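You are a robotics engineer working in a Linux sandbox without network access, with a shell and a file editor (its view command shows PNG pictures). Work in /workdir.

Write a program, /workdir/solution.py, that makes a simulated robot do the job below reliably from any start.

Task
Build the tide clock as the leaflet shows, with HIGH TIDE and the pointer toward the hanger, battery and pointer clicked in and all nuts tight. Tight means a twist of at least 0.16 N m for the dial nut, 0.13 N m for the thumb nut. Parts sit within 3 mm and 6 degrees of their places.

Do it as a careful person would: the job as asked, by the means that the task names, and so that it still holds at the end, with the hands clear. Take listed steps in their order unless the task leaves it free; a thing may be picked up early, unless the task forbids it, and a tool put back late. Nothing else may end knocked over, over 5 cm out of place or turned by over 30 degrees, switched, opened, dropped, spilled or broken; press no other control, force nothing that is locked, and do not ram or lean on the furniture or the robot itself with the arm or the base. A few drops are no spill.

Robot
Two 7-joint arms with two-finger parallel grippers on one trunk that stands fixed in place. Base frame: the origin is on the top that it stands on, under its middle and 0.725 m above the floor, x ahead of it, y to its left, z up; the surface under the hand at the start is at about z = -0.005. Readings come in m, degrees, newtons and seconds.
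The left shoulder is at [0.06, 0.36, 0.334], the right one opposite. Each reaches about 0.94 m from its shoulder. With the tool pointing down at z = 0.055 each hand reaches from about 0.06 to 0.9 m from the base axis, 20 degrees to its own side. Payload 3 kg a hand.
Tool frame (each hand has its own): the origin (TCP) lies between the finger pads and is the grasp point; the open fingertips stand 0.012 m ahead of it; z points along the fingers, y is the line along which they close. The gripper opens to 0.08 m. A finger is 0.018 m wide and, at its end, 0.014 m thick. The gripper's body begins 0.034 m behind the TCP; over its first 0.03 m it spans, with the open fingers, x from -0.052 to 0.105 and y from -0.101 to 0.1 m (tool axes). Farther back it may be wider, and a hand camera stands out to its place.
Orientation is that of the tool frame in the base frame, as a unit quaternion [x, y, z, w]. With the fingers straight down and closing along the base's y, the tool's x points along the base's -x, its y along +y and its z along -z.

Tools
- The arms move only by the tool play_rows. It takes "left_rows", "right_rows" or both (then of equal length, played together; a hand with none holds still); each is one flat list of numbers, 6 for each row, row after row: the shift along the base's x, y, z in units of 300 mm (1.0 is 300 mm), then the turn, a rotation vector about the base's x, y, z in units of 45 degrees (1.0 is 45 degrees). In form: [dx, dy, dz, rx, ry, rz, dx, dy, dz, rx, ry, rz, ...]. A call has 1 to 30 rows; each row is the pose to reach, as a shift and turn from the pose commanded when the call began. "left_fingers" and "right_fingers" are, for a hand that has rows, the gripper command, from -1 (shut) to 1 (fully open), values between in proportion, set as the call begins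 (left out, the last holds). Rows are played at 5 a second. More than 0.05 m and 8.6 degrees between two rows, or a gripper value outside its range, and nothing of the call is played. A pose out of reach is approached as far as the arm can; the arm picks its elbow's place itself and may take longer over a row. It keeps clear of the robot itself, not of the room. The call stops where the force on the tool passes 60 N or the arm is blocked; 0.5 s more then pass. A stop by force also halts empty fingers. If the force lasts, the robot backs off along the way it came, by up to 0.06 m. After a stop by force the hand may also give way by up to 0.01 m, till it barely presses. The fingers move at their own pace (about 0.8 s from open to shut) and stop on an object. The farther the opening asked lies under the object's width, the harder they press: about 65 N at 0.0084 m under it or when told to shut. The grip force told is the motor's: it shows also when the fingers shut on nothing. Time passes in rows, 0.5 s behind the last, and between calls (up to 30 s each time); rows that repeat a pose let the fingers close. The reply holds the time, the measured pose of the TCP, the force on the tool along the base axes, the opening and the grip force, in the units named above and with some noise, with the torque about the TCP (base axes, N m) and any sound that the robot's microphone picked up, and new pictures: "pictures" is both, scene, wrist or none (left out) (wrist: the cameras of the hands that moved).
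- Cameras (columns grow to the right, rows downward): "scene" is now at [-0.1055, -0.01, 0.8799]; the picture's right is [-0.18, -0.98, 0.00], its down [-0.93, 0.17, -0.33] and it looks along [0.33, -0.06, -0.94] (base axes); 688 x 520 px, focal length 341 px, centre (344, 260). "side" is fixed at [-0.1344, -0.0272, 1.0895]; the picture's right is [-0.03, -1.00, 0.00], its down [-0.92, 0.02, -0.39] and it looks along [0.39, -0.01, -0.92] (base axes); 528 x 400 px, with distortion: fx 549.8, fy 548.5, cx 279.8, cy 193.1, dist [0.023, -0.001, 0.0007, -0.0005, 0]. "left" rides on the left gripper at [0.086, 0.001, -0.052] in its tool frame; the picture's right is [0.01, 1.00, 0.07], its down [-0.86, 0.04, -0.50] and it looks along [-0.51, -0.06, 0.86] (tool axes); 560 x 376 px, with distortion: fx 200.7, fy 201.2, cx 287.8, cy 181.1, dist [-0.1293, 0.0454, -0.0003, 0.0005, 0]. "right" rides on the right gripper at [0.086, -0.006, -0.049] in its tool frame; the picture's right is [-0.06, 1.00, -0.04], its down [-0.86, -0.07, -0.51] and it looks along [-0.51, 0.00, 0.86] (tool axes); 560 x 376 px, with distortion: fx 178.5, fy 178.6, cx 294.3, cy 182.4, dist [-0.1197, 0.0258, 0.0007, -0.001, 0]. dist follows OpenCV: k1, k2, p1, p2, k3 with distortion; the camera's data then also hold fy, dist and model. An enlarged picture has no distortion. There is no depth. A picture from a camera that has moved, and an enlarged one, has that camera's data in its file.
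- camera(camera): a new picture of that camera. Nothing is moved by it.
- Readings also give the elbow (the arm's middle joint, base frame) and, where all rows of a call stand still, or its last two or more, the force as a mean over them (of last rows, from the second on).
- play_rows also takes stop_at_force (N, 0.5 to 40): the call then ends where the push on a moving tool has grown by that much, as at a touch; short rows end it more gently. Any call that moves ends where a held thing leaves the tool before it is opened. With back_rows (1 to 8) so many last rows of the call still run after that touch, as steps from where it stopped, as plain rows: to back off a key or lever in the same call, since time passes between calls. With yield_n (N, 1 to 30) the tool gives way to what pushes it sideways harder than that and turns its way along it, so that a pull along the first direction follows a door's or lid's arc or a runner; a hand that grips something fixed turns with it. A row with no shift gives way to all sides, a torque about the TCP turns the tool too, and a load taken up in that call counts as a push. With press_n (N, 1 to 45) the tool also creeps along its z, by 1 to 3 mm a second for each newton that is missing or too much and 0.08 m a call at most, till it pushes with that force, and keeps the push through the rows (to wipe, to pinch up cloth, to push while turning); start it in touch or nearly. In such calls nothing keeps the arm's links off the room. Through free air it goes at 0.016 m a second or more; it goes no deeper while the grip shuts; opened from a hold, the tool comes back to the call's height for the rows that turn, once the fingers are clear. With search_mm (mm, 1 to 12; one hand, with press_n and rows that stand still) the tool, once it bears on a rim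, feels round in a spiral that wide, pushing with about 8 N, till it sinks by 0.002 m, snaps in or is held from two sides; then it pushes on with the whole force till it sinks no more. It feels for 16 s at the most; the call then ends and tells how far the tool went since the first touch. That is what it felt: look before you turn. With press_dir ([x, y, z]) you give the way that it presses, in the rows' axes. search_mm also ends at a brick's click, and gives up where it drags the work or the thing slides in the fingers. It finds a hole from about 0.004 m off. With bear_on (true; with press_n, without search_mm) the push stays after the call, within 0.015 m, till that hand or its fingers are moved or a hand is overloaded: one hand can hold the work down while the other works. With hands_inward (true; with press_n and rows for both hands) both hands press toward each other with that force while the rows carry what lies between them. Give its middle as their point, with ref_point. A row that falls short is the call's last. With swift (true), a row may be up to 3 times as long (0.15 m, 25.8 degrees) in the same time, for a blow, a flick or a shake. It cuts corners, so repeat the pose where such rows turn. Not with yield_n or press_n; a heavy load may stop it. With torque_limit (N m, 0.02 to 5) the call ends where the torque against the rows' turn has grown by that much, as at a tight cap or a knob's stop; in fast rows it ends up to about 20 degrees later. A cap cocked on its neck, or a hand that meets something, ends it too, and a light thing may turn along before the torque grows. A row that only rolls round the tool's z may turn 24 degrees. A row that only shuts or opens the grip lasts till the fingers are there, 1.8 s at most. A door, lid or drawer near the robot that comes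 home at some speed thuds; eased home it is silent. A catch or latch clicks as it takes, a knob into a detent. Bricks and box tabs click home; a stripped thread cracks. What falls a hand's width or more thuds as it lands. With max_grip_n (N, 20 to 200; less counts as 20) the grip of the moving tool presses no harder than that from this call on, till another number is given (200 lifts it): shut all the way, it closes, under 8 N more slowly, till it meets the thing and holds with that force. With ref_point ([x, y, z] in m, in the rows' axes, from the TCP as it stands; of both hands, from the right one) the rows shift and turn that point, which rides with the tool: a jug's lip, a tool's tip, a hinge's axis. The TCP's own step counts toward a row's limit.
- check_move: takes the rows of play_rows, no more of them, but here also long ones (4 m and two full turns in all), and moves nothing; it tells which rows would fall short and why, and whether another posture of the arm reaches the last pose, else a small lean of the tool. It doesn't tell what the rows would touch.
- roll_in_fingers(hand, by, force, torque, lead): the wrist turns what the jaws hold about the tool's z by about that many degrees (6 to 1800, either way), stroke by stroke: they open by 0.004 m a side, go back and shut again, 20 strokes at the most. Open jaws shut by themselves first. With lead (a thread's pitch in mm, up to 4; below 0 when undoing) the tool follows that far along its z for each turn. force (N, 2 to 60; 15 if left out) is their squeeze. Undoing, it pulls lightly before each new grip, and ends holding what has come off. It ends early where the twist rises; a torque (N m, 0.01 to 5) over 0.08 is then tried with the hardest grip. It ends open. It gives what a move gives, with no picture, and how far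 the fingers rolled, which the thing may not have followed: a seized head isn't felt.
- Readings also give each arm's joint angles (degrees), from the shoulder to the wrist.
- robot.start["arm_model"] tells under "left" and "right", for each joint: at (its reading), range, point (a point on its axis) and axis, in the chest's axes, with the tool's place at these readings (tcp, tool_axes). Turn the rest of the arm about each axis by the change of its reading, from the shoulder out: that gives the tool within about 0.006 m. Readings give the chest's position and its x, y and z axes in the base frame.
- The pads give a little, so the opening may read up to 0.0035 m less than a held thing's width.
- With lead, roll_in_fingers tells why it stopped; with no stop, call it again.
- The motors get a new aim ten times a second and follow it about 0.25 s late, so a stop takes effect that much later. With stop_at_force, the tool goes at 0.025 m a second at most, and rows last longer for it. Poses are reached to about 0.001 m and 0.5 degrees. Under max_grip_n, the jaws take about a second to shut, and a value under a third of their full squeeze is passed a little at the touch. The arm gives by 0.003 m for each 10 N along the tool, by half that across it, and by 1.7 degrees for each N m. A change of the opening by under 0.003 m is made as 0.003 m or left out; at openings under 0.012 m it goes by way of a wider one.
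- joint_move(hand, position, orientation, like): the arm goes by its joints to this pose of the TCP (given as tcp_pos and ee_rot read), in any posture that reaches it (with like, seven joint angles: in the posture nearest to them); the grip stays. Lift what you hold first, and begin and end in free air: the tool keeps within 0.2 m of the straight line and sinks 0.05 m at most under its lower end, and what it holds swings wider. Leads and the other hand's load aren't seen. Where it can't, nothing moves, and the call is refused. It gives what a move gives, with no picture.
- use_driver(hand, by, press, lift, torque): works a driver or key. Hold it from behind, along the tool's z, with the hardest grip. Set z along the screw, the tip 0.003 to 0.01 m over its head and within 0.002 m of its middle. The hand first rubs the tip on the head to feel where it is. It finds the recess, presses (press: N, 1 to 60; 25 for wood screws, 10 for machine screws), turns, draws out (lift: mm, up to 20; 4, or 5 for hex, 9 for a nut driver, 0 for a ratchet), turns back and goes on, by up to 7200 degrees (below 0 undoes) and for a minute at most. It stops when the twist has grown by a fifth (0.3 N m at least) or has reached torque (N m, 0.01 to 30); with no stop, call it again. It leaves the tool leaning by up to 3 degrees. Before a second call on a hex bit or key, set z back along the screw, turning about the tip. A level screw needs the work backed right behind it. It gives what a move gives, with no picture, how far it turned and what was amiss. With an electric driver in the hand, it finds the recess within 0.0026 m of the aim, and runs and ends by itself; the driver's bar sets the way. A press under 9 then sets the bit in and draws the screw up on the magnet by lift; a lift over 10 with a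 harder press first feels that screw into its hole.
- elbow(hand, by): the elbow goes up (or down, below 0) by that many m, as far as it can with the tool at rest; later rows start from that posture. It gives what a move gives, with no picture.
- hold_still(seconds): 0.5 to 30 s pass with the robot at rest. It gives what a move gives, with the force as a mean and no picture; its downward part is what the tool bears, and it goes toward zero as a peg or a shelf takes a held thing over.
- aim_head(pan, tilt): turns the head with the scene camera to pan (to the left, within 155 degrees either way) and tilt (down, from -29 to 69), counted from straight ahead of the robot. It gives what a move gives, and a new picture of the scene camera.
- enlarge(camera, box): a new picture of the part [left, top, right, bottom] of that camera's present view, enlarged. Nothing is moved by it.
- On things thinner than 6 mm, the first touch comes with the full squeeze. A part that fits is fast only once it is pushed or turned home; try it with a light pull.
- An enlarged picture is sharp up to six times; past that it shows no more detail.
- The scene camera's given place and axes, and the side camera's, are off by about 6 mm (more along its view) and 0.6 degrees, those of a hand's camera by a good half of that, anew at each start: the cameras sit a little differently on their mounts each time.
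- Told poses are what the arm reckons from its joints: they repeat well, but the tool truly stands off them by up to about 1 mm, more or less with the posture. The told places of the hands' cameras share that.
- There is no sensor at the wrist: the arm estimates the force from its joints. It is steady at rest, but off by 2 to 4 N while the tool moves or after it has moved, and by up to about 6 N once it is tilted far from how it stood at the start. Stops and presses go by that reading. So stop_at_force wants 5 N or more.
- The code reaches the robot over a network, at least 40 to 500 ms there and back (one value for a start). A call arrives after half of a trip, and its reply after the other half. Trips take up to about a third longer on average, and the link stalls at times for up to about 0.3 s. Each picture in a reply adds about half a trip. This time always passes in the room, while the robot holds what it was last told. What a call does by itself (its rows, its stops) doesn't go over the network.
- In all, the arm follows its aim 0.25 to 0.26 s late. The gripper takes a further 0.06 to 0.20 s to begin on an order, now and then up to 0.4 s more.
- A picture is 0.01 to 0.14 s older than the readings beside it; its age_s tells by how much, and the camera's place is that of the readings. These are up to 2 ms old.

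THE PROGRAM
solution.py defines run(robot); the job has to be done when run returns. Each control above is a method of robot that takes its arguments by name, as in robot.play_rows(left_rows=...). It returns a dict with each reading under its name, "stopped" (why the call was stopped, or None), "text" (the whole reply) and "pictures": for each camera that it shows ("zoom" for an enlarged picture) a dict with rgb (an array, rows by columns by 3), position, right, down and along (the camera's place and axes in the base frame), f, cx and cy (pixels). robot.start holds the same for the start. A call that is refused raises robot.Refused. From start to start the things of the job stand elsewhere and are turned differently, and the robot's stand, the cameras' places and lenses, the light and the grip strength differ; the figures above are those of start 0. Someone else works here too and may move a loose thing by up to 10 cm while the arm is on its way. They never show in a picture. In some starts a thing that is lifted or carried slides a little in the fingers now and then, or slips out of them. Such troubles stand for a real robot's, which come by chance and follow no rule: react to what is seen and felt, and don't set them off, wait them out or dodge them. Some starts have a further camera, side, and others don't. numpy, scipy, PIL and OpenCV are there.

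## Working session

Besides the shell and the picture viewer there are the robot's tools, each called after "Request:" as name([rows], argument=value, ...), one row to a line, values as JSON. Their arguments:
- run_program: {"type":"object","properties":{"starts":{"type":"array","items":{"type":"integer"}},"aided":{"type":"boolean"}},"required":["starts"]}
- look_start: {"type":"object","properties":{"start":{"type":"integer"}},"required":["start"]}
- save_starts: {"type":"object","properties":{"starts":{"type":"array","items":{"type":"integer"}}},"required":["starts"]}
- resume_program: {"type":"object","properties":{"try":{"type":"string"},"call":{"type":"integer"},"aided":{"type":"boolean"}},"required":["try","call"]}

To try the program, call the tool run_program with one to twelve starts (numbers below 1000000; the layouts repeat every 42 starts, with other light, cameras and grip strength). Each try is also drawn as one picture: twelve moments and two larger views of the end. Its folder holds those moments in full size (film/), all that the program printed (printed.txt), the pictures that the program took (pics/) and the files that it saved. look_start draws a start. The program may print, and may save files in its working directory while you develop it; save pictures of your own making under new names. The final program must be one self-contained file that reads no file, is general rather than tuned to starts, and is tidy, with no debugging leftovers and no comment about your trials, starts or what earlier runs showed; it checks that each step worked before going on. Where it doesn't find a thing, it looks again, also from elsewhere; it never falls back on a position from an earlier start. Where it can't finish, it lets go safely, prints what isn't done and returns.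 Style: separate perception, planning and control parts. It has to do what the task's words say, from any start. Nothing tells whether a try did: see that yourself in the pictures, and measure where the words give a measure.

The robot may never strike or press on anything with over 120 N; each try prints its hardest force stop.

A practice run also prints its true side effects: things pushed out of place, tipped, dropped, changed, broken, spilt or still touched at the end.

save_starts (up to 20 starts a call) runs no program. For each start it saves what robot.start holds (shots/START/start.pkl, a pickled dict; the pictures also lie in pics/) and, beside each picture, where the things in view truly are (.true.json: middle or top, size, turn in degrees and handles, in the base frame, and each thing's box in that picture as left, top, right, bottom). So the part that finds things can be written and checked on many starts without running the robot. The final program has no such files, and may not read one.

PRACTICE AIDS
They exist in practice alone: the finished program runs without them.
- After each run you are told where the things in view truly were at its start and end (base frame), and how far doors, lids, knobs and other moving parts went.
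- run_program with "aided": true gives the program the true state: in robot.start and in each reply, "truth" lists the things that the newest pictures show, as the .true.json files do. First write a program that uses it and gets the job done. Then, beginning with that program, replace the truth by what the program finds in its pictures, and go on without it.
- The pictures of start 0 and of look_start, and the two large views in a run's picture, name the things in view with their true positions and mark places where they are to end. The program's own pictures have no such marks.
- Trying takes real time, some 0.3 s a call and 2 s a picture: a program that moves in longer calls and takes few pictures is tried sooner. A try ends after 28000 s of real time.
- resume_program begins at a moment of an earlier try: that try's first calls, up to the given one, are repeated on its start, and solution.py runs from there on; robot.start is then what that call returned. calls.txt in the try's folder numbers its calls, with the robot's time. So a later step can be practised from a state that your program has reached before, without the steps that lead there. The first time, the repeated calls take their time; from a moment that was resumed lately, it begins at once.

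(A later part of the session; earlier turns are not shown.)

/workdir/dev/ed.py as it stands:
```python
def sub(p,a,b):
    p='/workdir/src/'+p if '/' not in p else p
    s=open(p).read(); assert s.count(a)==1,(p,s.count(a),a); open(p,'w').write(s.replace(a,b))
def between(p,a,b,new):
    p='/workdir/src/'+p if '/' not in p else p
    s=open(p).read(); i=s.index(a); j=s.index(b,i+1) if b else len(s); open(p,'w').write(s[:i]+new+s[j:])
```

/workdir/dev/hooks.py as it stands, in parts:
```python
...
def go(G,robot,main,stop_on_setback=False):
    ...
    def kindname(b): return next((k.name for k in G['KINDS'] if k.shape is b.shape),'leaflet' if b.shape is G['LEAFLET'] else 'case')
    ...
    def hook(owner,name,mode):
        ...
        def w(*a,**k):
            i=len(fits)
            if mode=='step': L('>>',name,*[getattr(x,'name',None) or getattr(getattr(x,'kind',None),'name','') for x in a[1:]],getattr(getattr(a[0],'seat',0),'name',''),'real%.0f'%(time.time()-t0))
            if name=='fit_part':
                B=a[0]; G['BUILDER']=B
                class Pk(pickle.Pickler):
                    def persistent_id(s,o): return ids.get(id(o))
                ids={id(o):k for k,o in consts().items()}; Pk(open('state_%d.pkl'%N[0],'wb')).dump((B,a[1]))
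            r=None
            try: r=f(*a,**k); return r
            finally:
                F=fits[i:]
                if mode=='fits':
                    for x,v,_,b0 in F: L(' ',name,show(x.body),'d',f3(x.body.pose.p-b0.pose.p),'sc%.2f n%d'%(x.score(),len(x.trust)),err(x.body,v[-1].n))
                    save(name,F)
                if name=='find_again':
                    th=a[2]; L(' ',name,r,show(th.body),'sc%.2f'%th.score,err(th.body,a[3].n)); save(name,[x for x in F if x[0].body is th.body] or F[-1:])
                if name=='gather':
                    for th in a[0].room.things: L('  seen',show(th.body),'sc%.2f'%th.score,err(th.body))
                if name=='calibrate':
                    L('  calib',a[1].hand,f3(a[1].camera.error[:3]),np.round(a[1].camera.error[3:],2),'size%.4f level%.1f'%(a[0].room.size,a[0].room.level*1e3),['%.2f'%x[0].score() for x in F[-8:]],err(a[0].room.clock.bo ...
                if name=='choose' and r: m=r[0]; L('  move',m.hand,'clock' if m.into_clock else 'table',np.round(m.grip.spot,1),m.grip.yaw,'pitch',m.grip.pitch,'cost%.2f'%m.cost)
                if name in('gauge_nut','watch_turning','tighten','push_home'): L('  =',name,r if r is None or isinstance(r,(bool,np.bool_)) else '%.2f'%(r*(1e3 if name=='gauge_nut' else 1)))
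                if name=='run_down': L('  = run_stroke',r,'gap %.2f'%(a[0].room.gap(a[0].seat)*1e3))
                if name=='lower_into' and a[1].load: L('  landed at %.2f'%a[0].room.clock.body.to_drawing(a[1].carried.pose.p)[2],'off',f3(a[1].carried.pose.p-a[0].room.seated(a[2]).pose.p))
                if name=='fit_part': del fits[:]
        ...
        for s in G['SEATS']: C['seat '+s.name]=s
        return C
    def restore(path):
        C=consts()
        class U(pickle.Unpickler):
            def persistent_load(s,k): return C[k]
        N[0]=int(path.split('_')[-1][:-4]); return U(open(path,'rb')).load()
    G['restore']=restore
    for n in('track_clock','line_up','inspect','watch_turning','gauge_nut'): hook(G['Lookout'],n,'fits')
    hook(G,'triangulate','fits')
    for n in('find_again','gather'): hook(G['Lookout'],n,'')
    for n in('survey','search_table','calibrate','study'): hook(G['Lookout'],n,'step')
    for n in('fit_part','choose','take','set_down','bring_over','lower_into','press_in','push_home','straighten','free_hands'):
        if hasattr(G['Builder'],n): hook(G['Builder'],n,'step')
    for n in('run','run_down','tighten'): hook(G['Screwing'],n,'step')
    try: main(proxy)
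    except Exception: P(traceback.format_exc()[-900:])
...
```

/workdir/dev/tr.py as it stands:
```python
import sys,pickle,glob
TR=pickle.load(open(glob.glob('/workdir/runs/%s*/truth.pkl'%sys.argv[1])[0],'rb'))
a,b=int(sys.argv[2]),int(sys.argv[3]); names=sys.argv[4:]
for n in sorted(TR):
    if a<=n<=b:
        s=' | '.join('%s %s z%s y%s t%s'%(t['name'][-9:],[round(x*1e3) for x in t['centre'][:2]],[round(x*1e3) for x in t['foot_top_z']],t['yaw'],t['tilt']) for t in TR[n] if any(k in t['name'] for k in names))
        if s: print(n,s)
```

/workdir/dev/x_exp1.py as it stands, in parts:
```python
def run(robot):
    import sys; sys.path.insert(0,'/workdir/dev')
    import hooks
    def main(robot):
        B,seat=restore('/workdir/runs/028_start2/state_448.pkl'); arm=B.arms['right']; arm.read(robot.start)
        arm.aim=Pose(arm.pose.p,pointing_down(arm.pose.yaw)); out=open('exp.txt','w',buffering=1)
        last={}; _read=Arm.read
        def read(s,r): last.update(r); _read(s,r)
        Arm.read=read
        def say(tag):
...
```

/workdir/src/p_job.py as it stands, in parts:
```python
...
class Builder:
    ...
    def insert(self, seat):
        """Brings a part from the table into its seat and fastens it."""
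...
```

```bash
cd /workdir && sed -i "s/    for n in('track_clock','line_up','inspect','watch_turning','gauge_nut'): hook(G\['Lookout'\],n,'fits')/    for n in('track_clock','line_up','inspect','watch_turning','gauge_nut'): hook(G['Lookout'],n,'fits')/" dev/hooks.py && python - <<'EOF'
import sys; sys.path.insert(0,'/workdir/dev')
from ed import *
sub('/workdir/dev/hooks.py',"""                F=fits[i:]
""","""                F=fits[i:]
                if name=='inspect': F=[x for x in F if kindname(x[0].body)!='case']
""")
EOF
W=150 ./lg 031_start12 540 572 | grep -v seen; W=150 ./lg 031_start12 840 895 | grep -v seen; ls runs/031_start12/ov_85*
```

```text
542  815   line_up ring [381.3 80.8 36.9] yaw-143.7 tilt0.6 d [-0.1 0.4 0.7] sc0.82 n163 ERR[0.3 -0.2 0.9] y0.3 truetilt1
543  815   track_clock case [381.3 80.3 -5.8] yaw-143.3 tilt1.0 d [-0.2 -0.6 0.3] sc0.64 n290 ERR[-0.5 -0.5 0.2] y0.7
543  815   track_clock case [382.2 80.8 -5.9] yaw-143.8 tilt1.0 d [0.8 0.1 0.2] sc0.79 n74 ERR[0.4 -0.1 0.1] y0.2
545  818   line_up ring [382.1 81.0 63.5] yaw-143.9 tilt0.2 d [0.2 -0.3 -0.3] sc0.85 n171 ERR[0.1 -0.0 0.5] y0.1
545  818   line_up case [382.2 80.8 -6.2] yaw-144.0 tilt1.8 d [-0.1 -0.2 -0.0] sc0.88 n88 ERR[0.4 -0.0 -0.2] y0.0
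549  827   line_up ring [380.7 80.5 37.1] yaw-143.8 tilt0.6 d [-0.3 0.2 0.6] sc0.83 n161 ERR[0.7 0.5 1.1] y0.2 truetilt1
550  827   track_clock case [380.8 80.5 -5.9] yaw-143.7 tilt3.0 d [0.0 -0.3 0.2] sc0.66 n291 ERR[-0.0 -0.4 0.1] y0.3
550  827   track_clock case [381.5 80.8 -5.9] yaw-144.0 tilt3.0 d [0.7 0.1 0.2] sc0.80 n74 ERR[0.7 -0.1 0.1] y-0.0
552  829   line_up ring [381.8 80.9 63.3] yaw-144.2 tilt0.1 d [0.2 -0.2 0.1] sc0.84 n169 ERR[-0.2 -0.1 0.3] y-0.2
552  829   line_up case [381.5 80.8 -6.0] yaw-144.1 tilt5.3 d [-0.0 -0.2 0.1] sc0.88 n87 ERR[0.8 -0.1 -0.0] y-0.1
556  838   line_up ring [381.2 79.4 36.9] yaw-144.0 tilt0.1 d [-0.2 0.3 -0.1] sc0.83 n163 ERR[0.2 -0.6 0.9] y0.0
557  838   track_clock case [380.5 80.6 -5.6] yaw-144.1 tilt9.1 d [-0.4 -1.1 0.6] sc0.69 n185 ERR[-0.3 -0.3 0.4] y-0.1
557  838   track_clock case [381.4 80.7 -6.1] yaw-144.3 tilt9.1 d [0.7 -0.4 0.1] sc0.81 n65 ERR[0.6 -0.1 -0.1] y-0.3
559  841   line_up ring [380.9 80.9 63.4] yaw-144.2 tilt0.0 d [-0.1 0.2 0.1] sc0.86 n167 ERR[-0.1 -0.1 0.4] y-0.2
559  841   line_up case [381.7 81.2 -6.3] yaw-144.7 tilt15.7 d [0.3 0.4 -0.2] sc0.89 n75 ERR[1.0 0.3 -0.3] y-0.7
563  850   line_up ring [382.7 80.1 39.3] yaw-145.1 tilt0.3 d [-0.2 0.1 0.1] sc0.24 n158 ERR[-0.3 0.1 7.3] y-0.1 truetilt6
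563  850   line_up ring [384.1 79.8 39.6] yaw-146.6 tilt3.2 d [0.6 -0.6 0.4] sc0.45 n164 ERR[1.1 -0.2 7.6] y-1.6 truetilt6
564  850   track_clock case [384.2 84.6 -5.4] yaw-147.7 tilt26.9 d [-0.5 0.6 0.7] sc0.47 n103 ERR[2.4 3.8 0.6] y-3.7
564  850   track_clock case [384.2 85.0 -6.1] yaw-147.5 tilt26.9 d [-0.2 -0.4 0.0] sc0.75 n35 ERR[2.4 4.1 -0.1] y-3.5
566  853   line_up ring [384.2 85.1 64.3] yaw-148.8 tilt0.2 d [0.1 -0.5 -0.0] sc0.44 n171 ERR[1.2 0.1 2.3] y-1.8 truetilt3
566  853   line_up ring [383.5 85.7 67.4] yaw-146.9 tilt3.0 d [-0.4 -0.5 0.2] sc0.82 n165 ERR[0.5 0.7 5.4] y0.1 truetilt3
566  853   line_up case [384.3 85.2 -6.2] yaw-150.2 tilt44.8 d [0.0 0.2 -0.1] sc0.43 n62 ERR[3.2 3.2 -0.2] y-5.2
570  860   line_up ring [385.3 85.1 48.7] yaw-148.4 tilt0.8 d [-0.5 0.6 0.2] sc0.82 n161 ERR[0.3 0.1 1.7] y-0.4 truetilt1
571  860   track_clock case [386.3 84.7 -6.4] yaw-150.8 tilt44.8 d [0.6 -0.3 -0.2] sc0.57 n46 ERR[5.2 2.6 -0.4] y-5.8
571  860   track_clock case [386.3 84.6 -6.2] yaw-150.8 tilt44.8 d [0.1 0.1 -0.0] sc0.54 n46 ERR[5.3 2.6 -0.2] y-5.8
571  860   landed at 19.78 off [-1.0 0.5 42.8]
571  860 PRINT Setback: the ring does not go into its place
571  860 >> free_hands  real1394
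572  863 >> set_down   real1398
842 1239   find_again True thumb nut [277.9 -256.1 -6.2] yaw0.0 sc0.54 ERR[-3.1 -0.1 -0.2] truetilt90
843 1239   move left clock [0 0 6] 15 pitch 0.0 cost0.00
843 1239 >> take  thumb nut   real2095
847 1247   triangulate thumb nut [278.0 -256.0 -5.7] yaw0.0 d [0.1 0.1 0.5] sc0.34 n170 ERR[-3.0 -0.0 0.3] truetilt90
847 1247   triangulate thumb nut [278.0 -256.0 -5.7] yaw0.0 d [0.0 -0.0 0.0] sc0.50 n90 ERR[-3.0 -0.0 0.3] truetilt90
851 1254 >> bring_over  second thumb nut  real2106
855 1259   track_clock case [388.2 55.2 -7.4] yaw-174.7 d [-1.2 -0.8 -1.3] sc0.53 n463 ERR[-1.6 -1.5 -1.4] y-0.7
855 1259   track_clock case [389.9 56.5 -6.1] yaw-174.2 d [0.7 0.6 0.1] sc0.65 n58 ERR[0.0 -0.2 -0.1] y-0.2
856 1259   line_up thumb nut [457.7 63.9 76.8] yaw35.9 tilt0.2 d [-0.3 0.0 0.2] sc0.32 n90 ERR[-2.3 -2.1 0.8] truetilt90
856 1259   line_up thumb nut [457.5 65.0 77.7] yaw35.9 tilt3.4 d [0.1 0.6 1.1] sc0.41 n90 ERR[-2.5 -1.0 1.7] truetilt90
856 1259 PRINT Setback: the second thumb nut has slipped in the fingers
856 1259 >> free_hands  real2114
856 1259 >> set_down   real2114
864 1276 >> survey  real2130
875 1282 >> fit_part second thumb nut  real2144
875 1282 >> choose thumb nut second thumb nut  real2144
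876 1282 >> study  thumb nut    real2146
879 1294   find_again True thumb nut [331.5 -69.7 -6.2] yaw0.0 sc0.53 ERR[2.5 -0.7 -0.2] truetilt90
880 1294   move right clock [0 0 6] 210 pitch 0.0 cost0.01
880 1294 >> take  thumb nut   real2150
884 1300   triangulate thumb nut [331.8 -69.3 -6.0] yaw0.0 d [0.3 0.3 0.1] sc0.27 n171 ERR[2.8 -0.3 -0.0] truetilt90
884 1300   triangulate thumb nut [331.8 -69.3 -6.0] yaw0.0 d [0.0 0.0 0.0] sc0.38 n90 ERR[2.8 -0.3 -0.0] truetilt90
888 1307 >> bring_over  second thumb nut  real2160
891 1309   track_clock case [390.6 55.9 -5.8] yaw-174.7 d [0.5 -0.0 0.3] sc0.60 n523 ERR[0.8 -0.8 0.2] y-0.7
891 1309   track_clock case [390.3 56.1 -6.3] yaw-174.5 d [-0.3 0.1 -0.2] sc0.75 n53 ERR[0.5 -0.6 -0.3] y-0.5
892 1309   line_up thumb nut [459.2 64.3 77.1] yaw5.5 tilt0.3 d [0.1 0.3 0.3] sc0.41 n62 ERR[2.2 1.3 0.1] truetilt90
892 1309   line_up thumb nut [459.3 64.3 77.2] yaw5.5 tilt0.4 d [-0.5 -0.3 0.4] sc0.42 n61 ERR[2.3 1.3 0.2] truetilt90
892 1309   line_up case [390.3 56.2 -6.0] yaw-174.3 d [0.0 0.1 0.1] sc0.70 n22 ERR[0.5 -0.5 -0.0] y-0.3
892 1309 >> lower_into  second thumb nut  real2165
894 1312   line_up thumb nut [458.5 63.9 64.4] yaw5.5 tilt0.2 d [-0.2 0.1 -0.1] sc0.33 n62 ERR[1.5 1.9 1.4] truetilt90
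894 1312   line_up thumb nut [458.3 63.2 64.3] yaw5.5 tilt0.5 d [-0.4 0.1 -0.2] sc0.41 n64 ERR[1.3 1.2 1.3] truetilt90
894 1312   landed at 71.30 off [0.4 0.7 18.1]
894 1312 PRINT Setback: the second thumb nut has slipped in the fingers
894 1312 >> free_hands  real2169
895 1313 >> set_down   real2171
runs/031_start12/ov_855_track_clock.jpg
runs/031_start12/ov_856_line_up.jpg
```

```bash
cd /workdir && W=150 ./lg 031_start12 455 520 all | grep -v "seen\|enlarge\|check\|track_clock" | head -60; python dev/tr.py 031_start12 470 500 ring case 'tide dial' movement | uniq -f1 | cut -c1-220; W=150 ./lg 031_start12 600 630 | grep "line_up\|landed\|move"; python dev/tr.py 031_start12 615 630 ring case 'tide dial' movement | uniq -f1 | cut -c1-220
```

```text
456  673   . play_ l 6 [423.5 25.1 93.7] F [-2.1 -0.7 -0.4] Tz 0.05 w22.9 
458  673   line_up ring [384.3 79.5 76.9] yaw-144.0 tilt0.1 d [-0.0 0.2 0.4] sc0.86 n169 ERR[0.3 0.5 -0.1] y-0.0
458  673   line_up case [383.6 78.6 -6.1] yaw-144.1 d [-0.2 -0.0 0.1] sc0.90 n112 ERR[0.8 -0.2 -0.1] y-0.1
458  673 >> lower_into  ring  real1029
459  677   . play_ l 1 [422.9 23.8 81.3] F [-3.2 -0.3 -2.6] Tz -0.07 w22.9 
460  677   line_up ring [383.6 77.9 64.5] yaw-144.0 tilt0.1 d [-0.2 -0.2 -0.1] sc0.86 n171 ERR[0.6 -0.1 0.5] y-0.0
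460  677   line_up case [383.5 78.4 -6.1] yaw-144.1 d [-0.1 -0.3 0.1] sc0.87 n89 ERR[0.7 -0.4 -0.1] y-0.1
461  678   . play_ l 1 [423.1 23.7 78.5] F [-2.8 -0.6 -2.7] Tz -0.08 w22.9 
462  685   . play_ l 30 [422.9 23.9 53.6] F [-2.2 -2.4 -0.4] Tz 0.09 w22.9 stopped in row 28 (left hand): FORCE
463  686   . play_ l 1 [423.0 23.5 52.7] F [-3.5 -0.6 2.9] Tz -0.01 w22.9 
464  688   . play_ l 12 [423.0 23.5 52.9] F [-2.7 -1.1 3.5] Tz -0.08 w22.9 stopped in row 5 (left hand): FORCE
465  688   . play_ l 1 [423.0 23.5 52.3] F [-2.7 -0.9 3.9] Tz -0.09 w22.9 
466  688   line_up ring [383.6 78.1 35.7] yaw-143.8 tilt0.2 d [-0.1 0.4 -0.0] sc0.83 n164 ERR[0.6 0.1 0.7] y0.2
468  691   . play_ l 2 [421.6 24.0 79.6] F [-3.1 -2.3 -1.8] Tz -0.12 w22.9 
469  691   line_up ring [382.7 78.0 62.7] yaw-144.0 tilt0.0 d [0.5 -0.5 -0.0] sc0.86 n171 ERR[0.7 0.0 0.7] y0.0
469  691   line_up case [383.6 78.5 -6.0] yaw-144.1 d [0.2 -0.1 0.2] sc0.90 n82 ERR[0.8 -0.4 0.0] y-0.1
470  693   . play_ l 1 [422.0 24.8 77.4] F [-2.1 -0.3 -2.3] Tz -0.06 w22.9 
471  699   . play_ l 30 [422.9 24.3 53.8] F [-2.4 -1.0 0.3] Tz -0.02 w22.9 stopped in row 27 (left hand): FORCE
472  700   . play_ l 1 [422.7 24.3 52.9] F [-2.8 -0.4 4.7] Tz 0.02 w22.9 
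473  702   . play_ l 12 [422.8 24.2 52.9] F [-2.0 0.4 1.0] Tz 0.04 w22.9 stopped in row 5 (left hand): FORCE
474  703   . play_ l 1 [422.6 24.1 52.6] F [-1.2 0.9 4.2] Tz -0.04 w22.9 
475  703   line_up ring [383.4 78.5 36.0] yaw-143.9 tilt0.1 d [-0.4 0.3 0.2] sc0.82 n167 ERR[0.4 0.5 -0.0] y0.1
477  706   . play_ l 2 [422.9 24.8 79.8] F [-1.6 -2.6 0.1] Tz -0.19 w22.9 
478  706   line_up ring [383.3 78.6 63.1] yaw-144.0 tilt0.0 d [-0.3 -0.5 -0.0] sc0.87 n170 ERR[0.3 -0.4 0.1] y-0.0
478  706   line_up case [383.5 78.4 -6.0] yaw-144.1 d [-0.1 -0.2 0.2] sc0.86 n89 ERR[0.7 -0.4 0.0] y-0.1
479  707   . play_ l 1 [423.9 25.5 77.6] F [-2.2 -1.4 -0.2] Tz -0.11 w22.9 
480  714   . play_ l 30 [423.8 24.5 53.0] F [-1.6 -1.7 1.7] Tz -0.09 w22.9 stopped in row 30 (left hand): FORCE
481  716   . play_ l 1 [423.8 24.8 52.5] F [-1.7 -3.1 4.9] Tz 0.0 w22.9 
482  716   line_up ring [384.4 78.8 35.8] yaw-143.7 tilt0.2 d [0.4 0.3 -0.2] sc0.83 n166 ERR[0.4 -0.2 0.8] y0.3
484  718   . play_ l 2 [422.1 24.6 79.9] F [-0.6 -0.5 -1.1] Tz -0.03 w22.9 
485  718   line_up ring [382.9 78.6 62.9] yaw-144.0 tilt0.1 d [-0.0 -0.1 -0.1] sc0.85 n169 ERR[-0.1 -0.4 -0.1] y0.0
485  718   line_up case [383.5 78.6 -6.1] yaw-144.1 d [-0.1 0.0 0.1] sc0.88 n86 ERR[0.7 -0.2 -0.1] y-0.1
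486  719   . play_ l 1 [422.4 25.3 78.6] F [-1.3 -1.0 -0.3] Tz 0.01 w22.9 
487  726   . play_ l 30 [423.0 25.0 53.4] F [-2.7 -1.0 0.5] Tz -0.12 w22.9 stopped in row 30 (left hand): FORCE
488  727   . play_ l 1 [422.7 24.8 53.0] F [0.3 -0.9 0.9] Tz -0.15 w22.9 
489  727   line_up ring [383.3 79.2 36.3] yaw-143.7 tilt0.2 d [-0.2 0.3 0.3] sc0.83 n164 ERR[0.3 0.2 0.3] y0.3
491  730   . play_ l 2 [423.0 24.8 80.0] F [-2.2 -0.3 -1.6] Tz -0.07 w22.9 
492  730   line_up ring [383.5 78.9 63.4] yaw-143.9 tilt0.1 d [-0.1 -0.3 0.2] sc0.86 n171 ERR[0.5 -0.1 0.4] y0.1
492  730   line_up case [383.3 79.1 -6.1] yaw-144.0 d [-0.4 0.0 0.0] sc0.87 n89 ERR[0.5 0.3 -0.1] y0.0
493  732   . play_ l 1 [421.7 24.5 78.2] F [-0.9 -1.5 -0.7] Tz -0.06 w22.9 
494  738   . play_ l 30 [422.2 24.5 53.5] F [-1.8 -1.4 0.4] Tz -0.01 w22.9 stopped in row 29 (left hand): FORCE
495  739   . play_ l 1 [422.3 24.6 52.9] F [-2.1 -0.9 2.9] Tz -0.03 w22.9 
496  739   line_up ring [382.7 78.8 36.3] yaw-143.7 tilt0.2 d [-0.0 0.2 -0.3] sc0.83 n164 ERR[-0.3 -0.2 0.3] y0.3
498  742   . play_ l 2 [421.9 25.2 80.1] F [-2.7 -2.1 -1.2] Tz -0.01 w22.9 
499  742   line_up ring [382.8 79.2 63.5] yaw-143.9 tilt0.1 d [0.4 -0.2 0.3] sc0.86 n171 ERR[-0.2 0.2 0.5] y0.1
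499  742   line_up case [383.1 79.1 -6.0] yaw-144.0 d [0.1 -0.1 0.2] sc0.88 n88 ERR[0.3 0.2 0.0] y-0.0
500  743   . play_ l 1 [422.4 24.3 78.4] F [-2.5 -1.4 -2.5] Tz -0.06 w22.9 
501  750   . play_ l 30 [422.2 23.8 53.6] F [-2.7 -1.9 0.2] Tz -0.06 w22.9 stopped in row 29 (left hand): FORCE
502  751   . play_ l 1 [422.3 23.8 52.7] F [-3.5 -1.5 4.2] Tz -0.11 w22.9 
503  753   . play_ l 12 [422.3 23.8 52.8] F [-1.9 -1.7 1.8] Tz -0.09 w22.9 stopped in row 4 (left hand): FORCE
504  754   . play_ l 1 [422.5 23.9 52.4] F [-2.9 -1.9 4.7] Tz -0.06 w22.9 
505  754   line_up ring [383.0 78.3 36.1] yaw-143.7 tilt0.3 d [-0.3 0.4 0.1] sc0.83 n165 ERR[-0.0 0.3 1.1] y0.3
507  756   . play_ l 2 [422.4 25.0 78.9] F [-3.1 -1.4 -2.4] Tz -0.06 w22.9 
508  756   line_up ring [383.1 79.1 62.6] yaw-143.9 tilt0.2 d [0.2 -0.3 0.1] sc0.87 n170 ERR[0.1 0.1 0.6] y0.1
508  756   line_up case [383.0 79.0 -6.1] yaw-144.0 d [-0.1 -0.2 0.0] sc0.87 n88 ERR[0.2 0.1 -0.1] y-0.0
509  758   . play_ l 1 [422.7 24.9 77.4] F [-2.5 -0.7 -1.2] Tz -0.12 w22.9 
510  764   . play_ l 30 [423.2 24.1 53.3] F [-2.9 0.0 1.4] Tz 0.0 w22.9 stopped in row 29 (left hand): FORCE
511  766   . play_ l 1 [423.0 23.8 52.6] F [-2.5 0.7 5.3] Tz -0.01 w22.9 
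512  766   line_up ring [383.5 78.1 36.3] yaw-143.8 tilt0.5 d [-0.2 0.1 -0.3] sc0.83 n166 ERR[0.5 0.1 1.3] y0.2 truetilt1
514  768   . play_ l 2 [422.6 24.4 80.1] F [-3.5 -1.1 -1.3] Tz -0.03 w22.9 
470 lock case [395, 62] z[-6, 59] y-144.0 t0 |  movement [381, 81] z[0, 48] y-144.0 t0 | tide dial [384, 79] z[27, 38] y-143.0 t0 | hole ring [382, 79] z[60, 79] y-144.0 t0
471 lock case [395, 62] z[-6, 59] y-144.0 t0 |  movement [381, 81] z[0, 48] y-144.0 t0 | tide dial [384, 79] z[27, 38] y-143.0 t0 | hole ring [383, 79] z[37, 56] y-144.0 t0
472 lock case [395, 62] z[-6, 59] y-144.0 t0 |  movement [381, 81] z[0, 48] y-144.0 t0 | tide dial [384, 79] z[27, 38] y-143.0 t0 | hole ring [383, 79] z[36, 55] y-144.0 t0
473 lock case [395, 62] z[-6, 59] y-144.0 t0 |  movement [381, 81] z[0, 48] y-144.0 t0 | tide dial [384, 79] z[27, 38] y-143.0 t0 | hole ring [383, 78] z[36, 55] y-144.0 t0
477 lock case [395, 62] z[-6, 59] y-144.0 t0 |  movement [381, 82] z[0, 48] y-144.0 t0 | tide dial [383, 79] z[27, 38] y-143.0 t0 | hole ring [383, 79] z[63, 82] y-144.0 t0
479 lock case [395, 62] z[-6, 59] y-144.0 t0 |  movement [381, 82] z[0, 48] y-144.0 t0 | tide dial [383, 79] z[27, 38] y-143.0 t0 | hole ring [384, 80] z[61, 80] y-144.0 t0
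480 lock case [395, 62] z[-6, 59] y-144.0 t0 |  movement [381, 81] z[0, 48] y-144.0 t0 | tide dial [384, 79] z[27, 38] y-143.0 t0 | hole ring [384, 79] z[36, 55] y-144.0 t0
481 lock case [395, 62] z[-6, 59] y-144.0 t0 |  movement [381, 82] z[0, 48] y-144.0 t0 | tide dial [383, 79] z[27, 38] y-143.0 t0 | hole ring [384, 79] z[35, 55] y-144.0 t0
484 lock case [395, 62] z[-6, 59] y-144.0 t0 |  movement [381, 82] z[0, 48] y-144.0 t0 | tide dial [383, 79] z[27, 38] y-143.0 t0 | hole ring [383, 79] z[63, 82] y-144.0 t0
486 lock case [395, 62] z[-6, 59] y-144.0 t0 |  movement [381, 82] z[0, 48] y-144.0 t0 | tide dial [383, 79] z[27, 38] y-143.0 t0 | hole ring [383, 79] z[62, 81] y-144.0 t0
487 lock case [395, 62] z[-6, 59] y-144.0 t0 |  movement [381, 82] z[0, 48] y-144.0 t0 | tide dial [383, 79] z[27, 38] y-143.0 t0 | hole ring [383, 79] z[36, 56] y-144.0 t0
488 lock case [395, 62] z[-6, 59] y-144.0 t0 |  movement [380, 82] z[0, 48] y-144.0 t0 | tide dial [383, 79] z[27, 38] y-143.0 t0 | hole ring [383, 79] z[36, 55] y-144.0 t0
491 lock case [395, 62] z[-6, 59] y-144.0 t0 |  movement [380, 82] z[0, 48] y-144.0 t0 | tide dial [383, 80] z[27, 38] y-143.0 t0 | hole ring [383, 79] z[63, 82] y-144.0 t0
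493 lock case [395, 62] z[-6, 59] y-144.0 t0 |  movement [380, 82] z[0, 48] y-144.0 t0 | tide dial [383, 80] z[27, 38] y-143.0 t0 | hole ring [382, 79] z[61, 80] y-144.0 t0
494 lock case [395, 62] z[-6, 59] y-144.0 t0 |  movement [381, 82] z[0, 48] y-144.0 t0 | tide dial [383, 79] z[27, 38] y-143.0 t0 | hole ring [383, 79] z[36, 56] y-144.0 t0
495 lock case [395, 62] z[-6, 59] y-144.0 t0 |  movement [381, 82] z[0, 48] y-144.0 t0 | tide dial [383, 79] z[27, 38] y-143.0 t0 | hole ring [383, 79] z[36, 55] y-144.0 t0
498 lock case [395, 62] z[-6, 59] y-144.0 t0 |  movement [381, 82] z[0, 48] y-144.0 t0 | tide dial [383, 79] z[27, 38] y-143.0 t0 | hole ring [382, 79] z[63, 82] y-144.0 t0
499 lock case [395, 62] z[-6, 59] y-144.0 t0 |  movement [381, 82] z[0, 48] y-144.0 t0 | tide dial [383, 79] z[27, 38] y-143.0 t0 | hole ring [383, 79] z[63, 82] y-144.0 t0
500 lock case [395, 62] z[-6, 59] y-144.0 t0 |  movement [381, 82] z[0, 48] y-144.0 t0 | tide dial [383, 79] z[27, 38] y-143.0 t0 | hole ring [383, 78] z[61, 81] y-144.0 t0
607  919   line_up ring [380.9 82.0 77.7] yaw-145.3 tilt0.1 d [0.0 -0.5 0.6] sc0.83 n168 ERR[-0.1 -0.0 -0.3] y-0.3
607  919   line_up case [381.6 81.4 -6.2] yaw-145.6 d [0.1 0.1 -0.1] sc0.84 n79 ERR[0.6 -0.7 -0.2] y-0.6
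609  922   line_up ring [380.5 82.0 65.6] yaw-145.8 tilt0.3 d [-0.1 0.2 0.2] sc0.84 n167 ERR[0.5 0.0 0.6] y0.2
609  922   line_up case [381.6 81.6 -6.1] yaw-145.7 d [-0.1 0.2 0.1] sc0.84 n60 ERR[0.5 -0.4 -0.1] y-0.7
614  935   line_up ring [381.5 81.1 27.9] yaw-145.6 tilt0.3 d [-0.0 -0.0 -0.1] sc0.77 n162 ERR[0.5 -0.9 0.9] y0.4
614  935   landed at 34.34 off [-0.1 -0.4 0.3]
615 lock case [393, 65] z[-6, 59] y-145.0 t0 |  movement [379, 86] z[0, 48] y-145.0 t0 | tide dial [382, 83] z[27, 38] y-144.0 t0 | hole ring [381, 81] z[27, 48] y-146.0 t0
616 lock case [393, 65] z[-6, 59] y-145.0 t0 |  movement [379, 86] z[0, 48] y-145.0 t0 | tide dial [382, 83] z[27, 38] y-144.0 t0 | hole ring [381, 82] z[28, 46] y-146.0 t0
```

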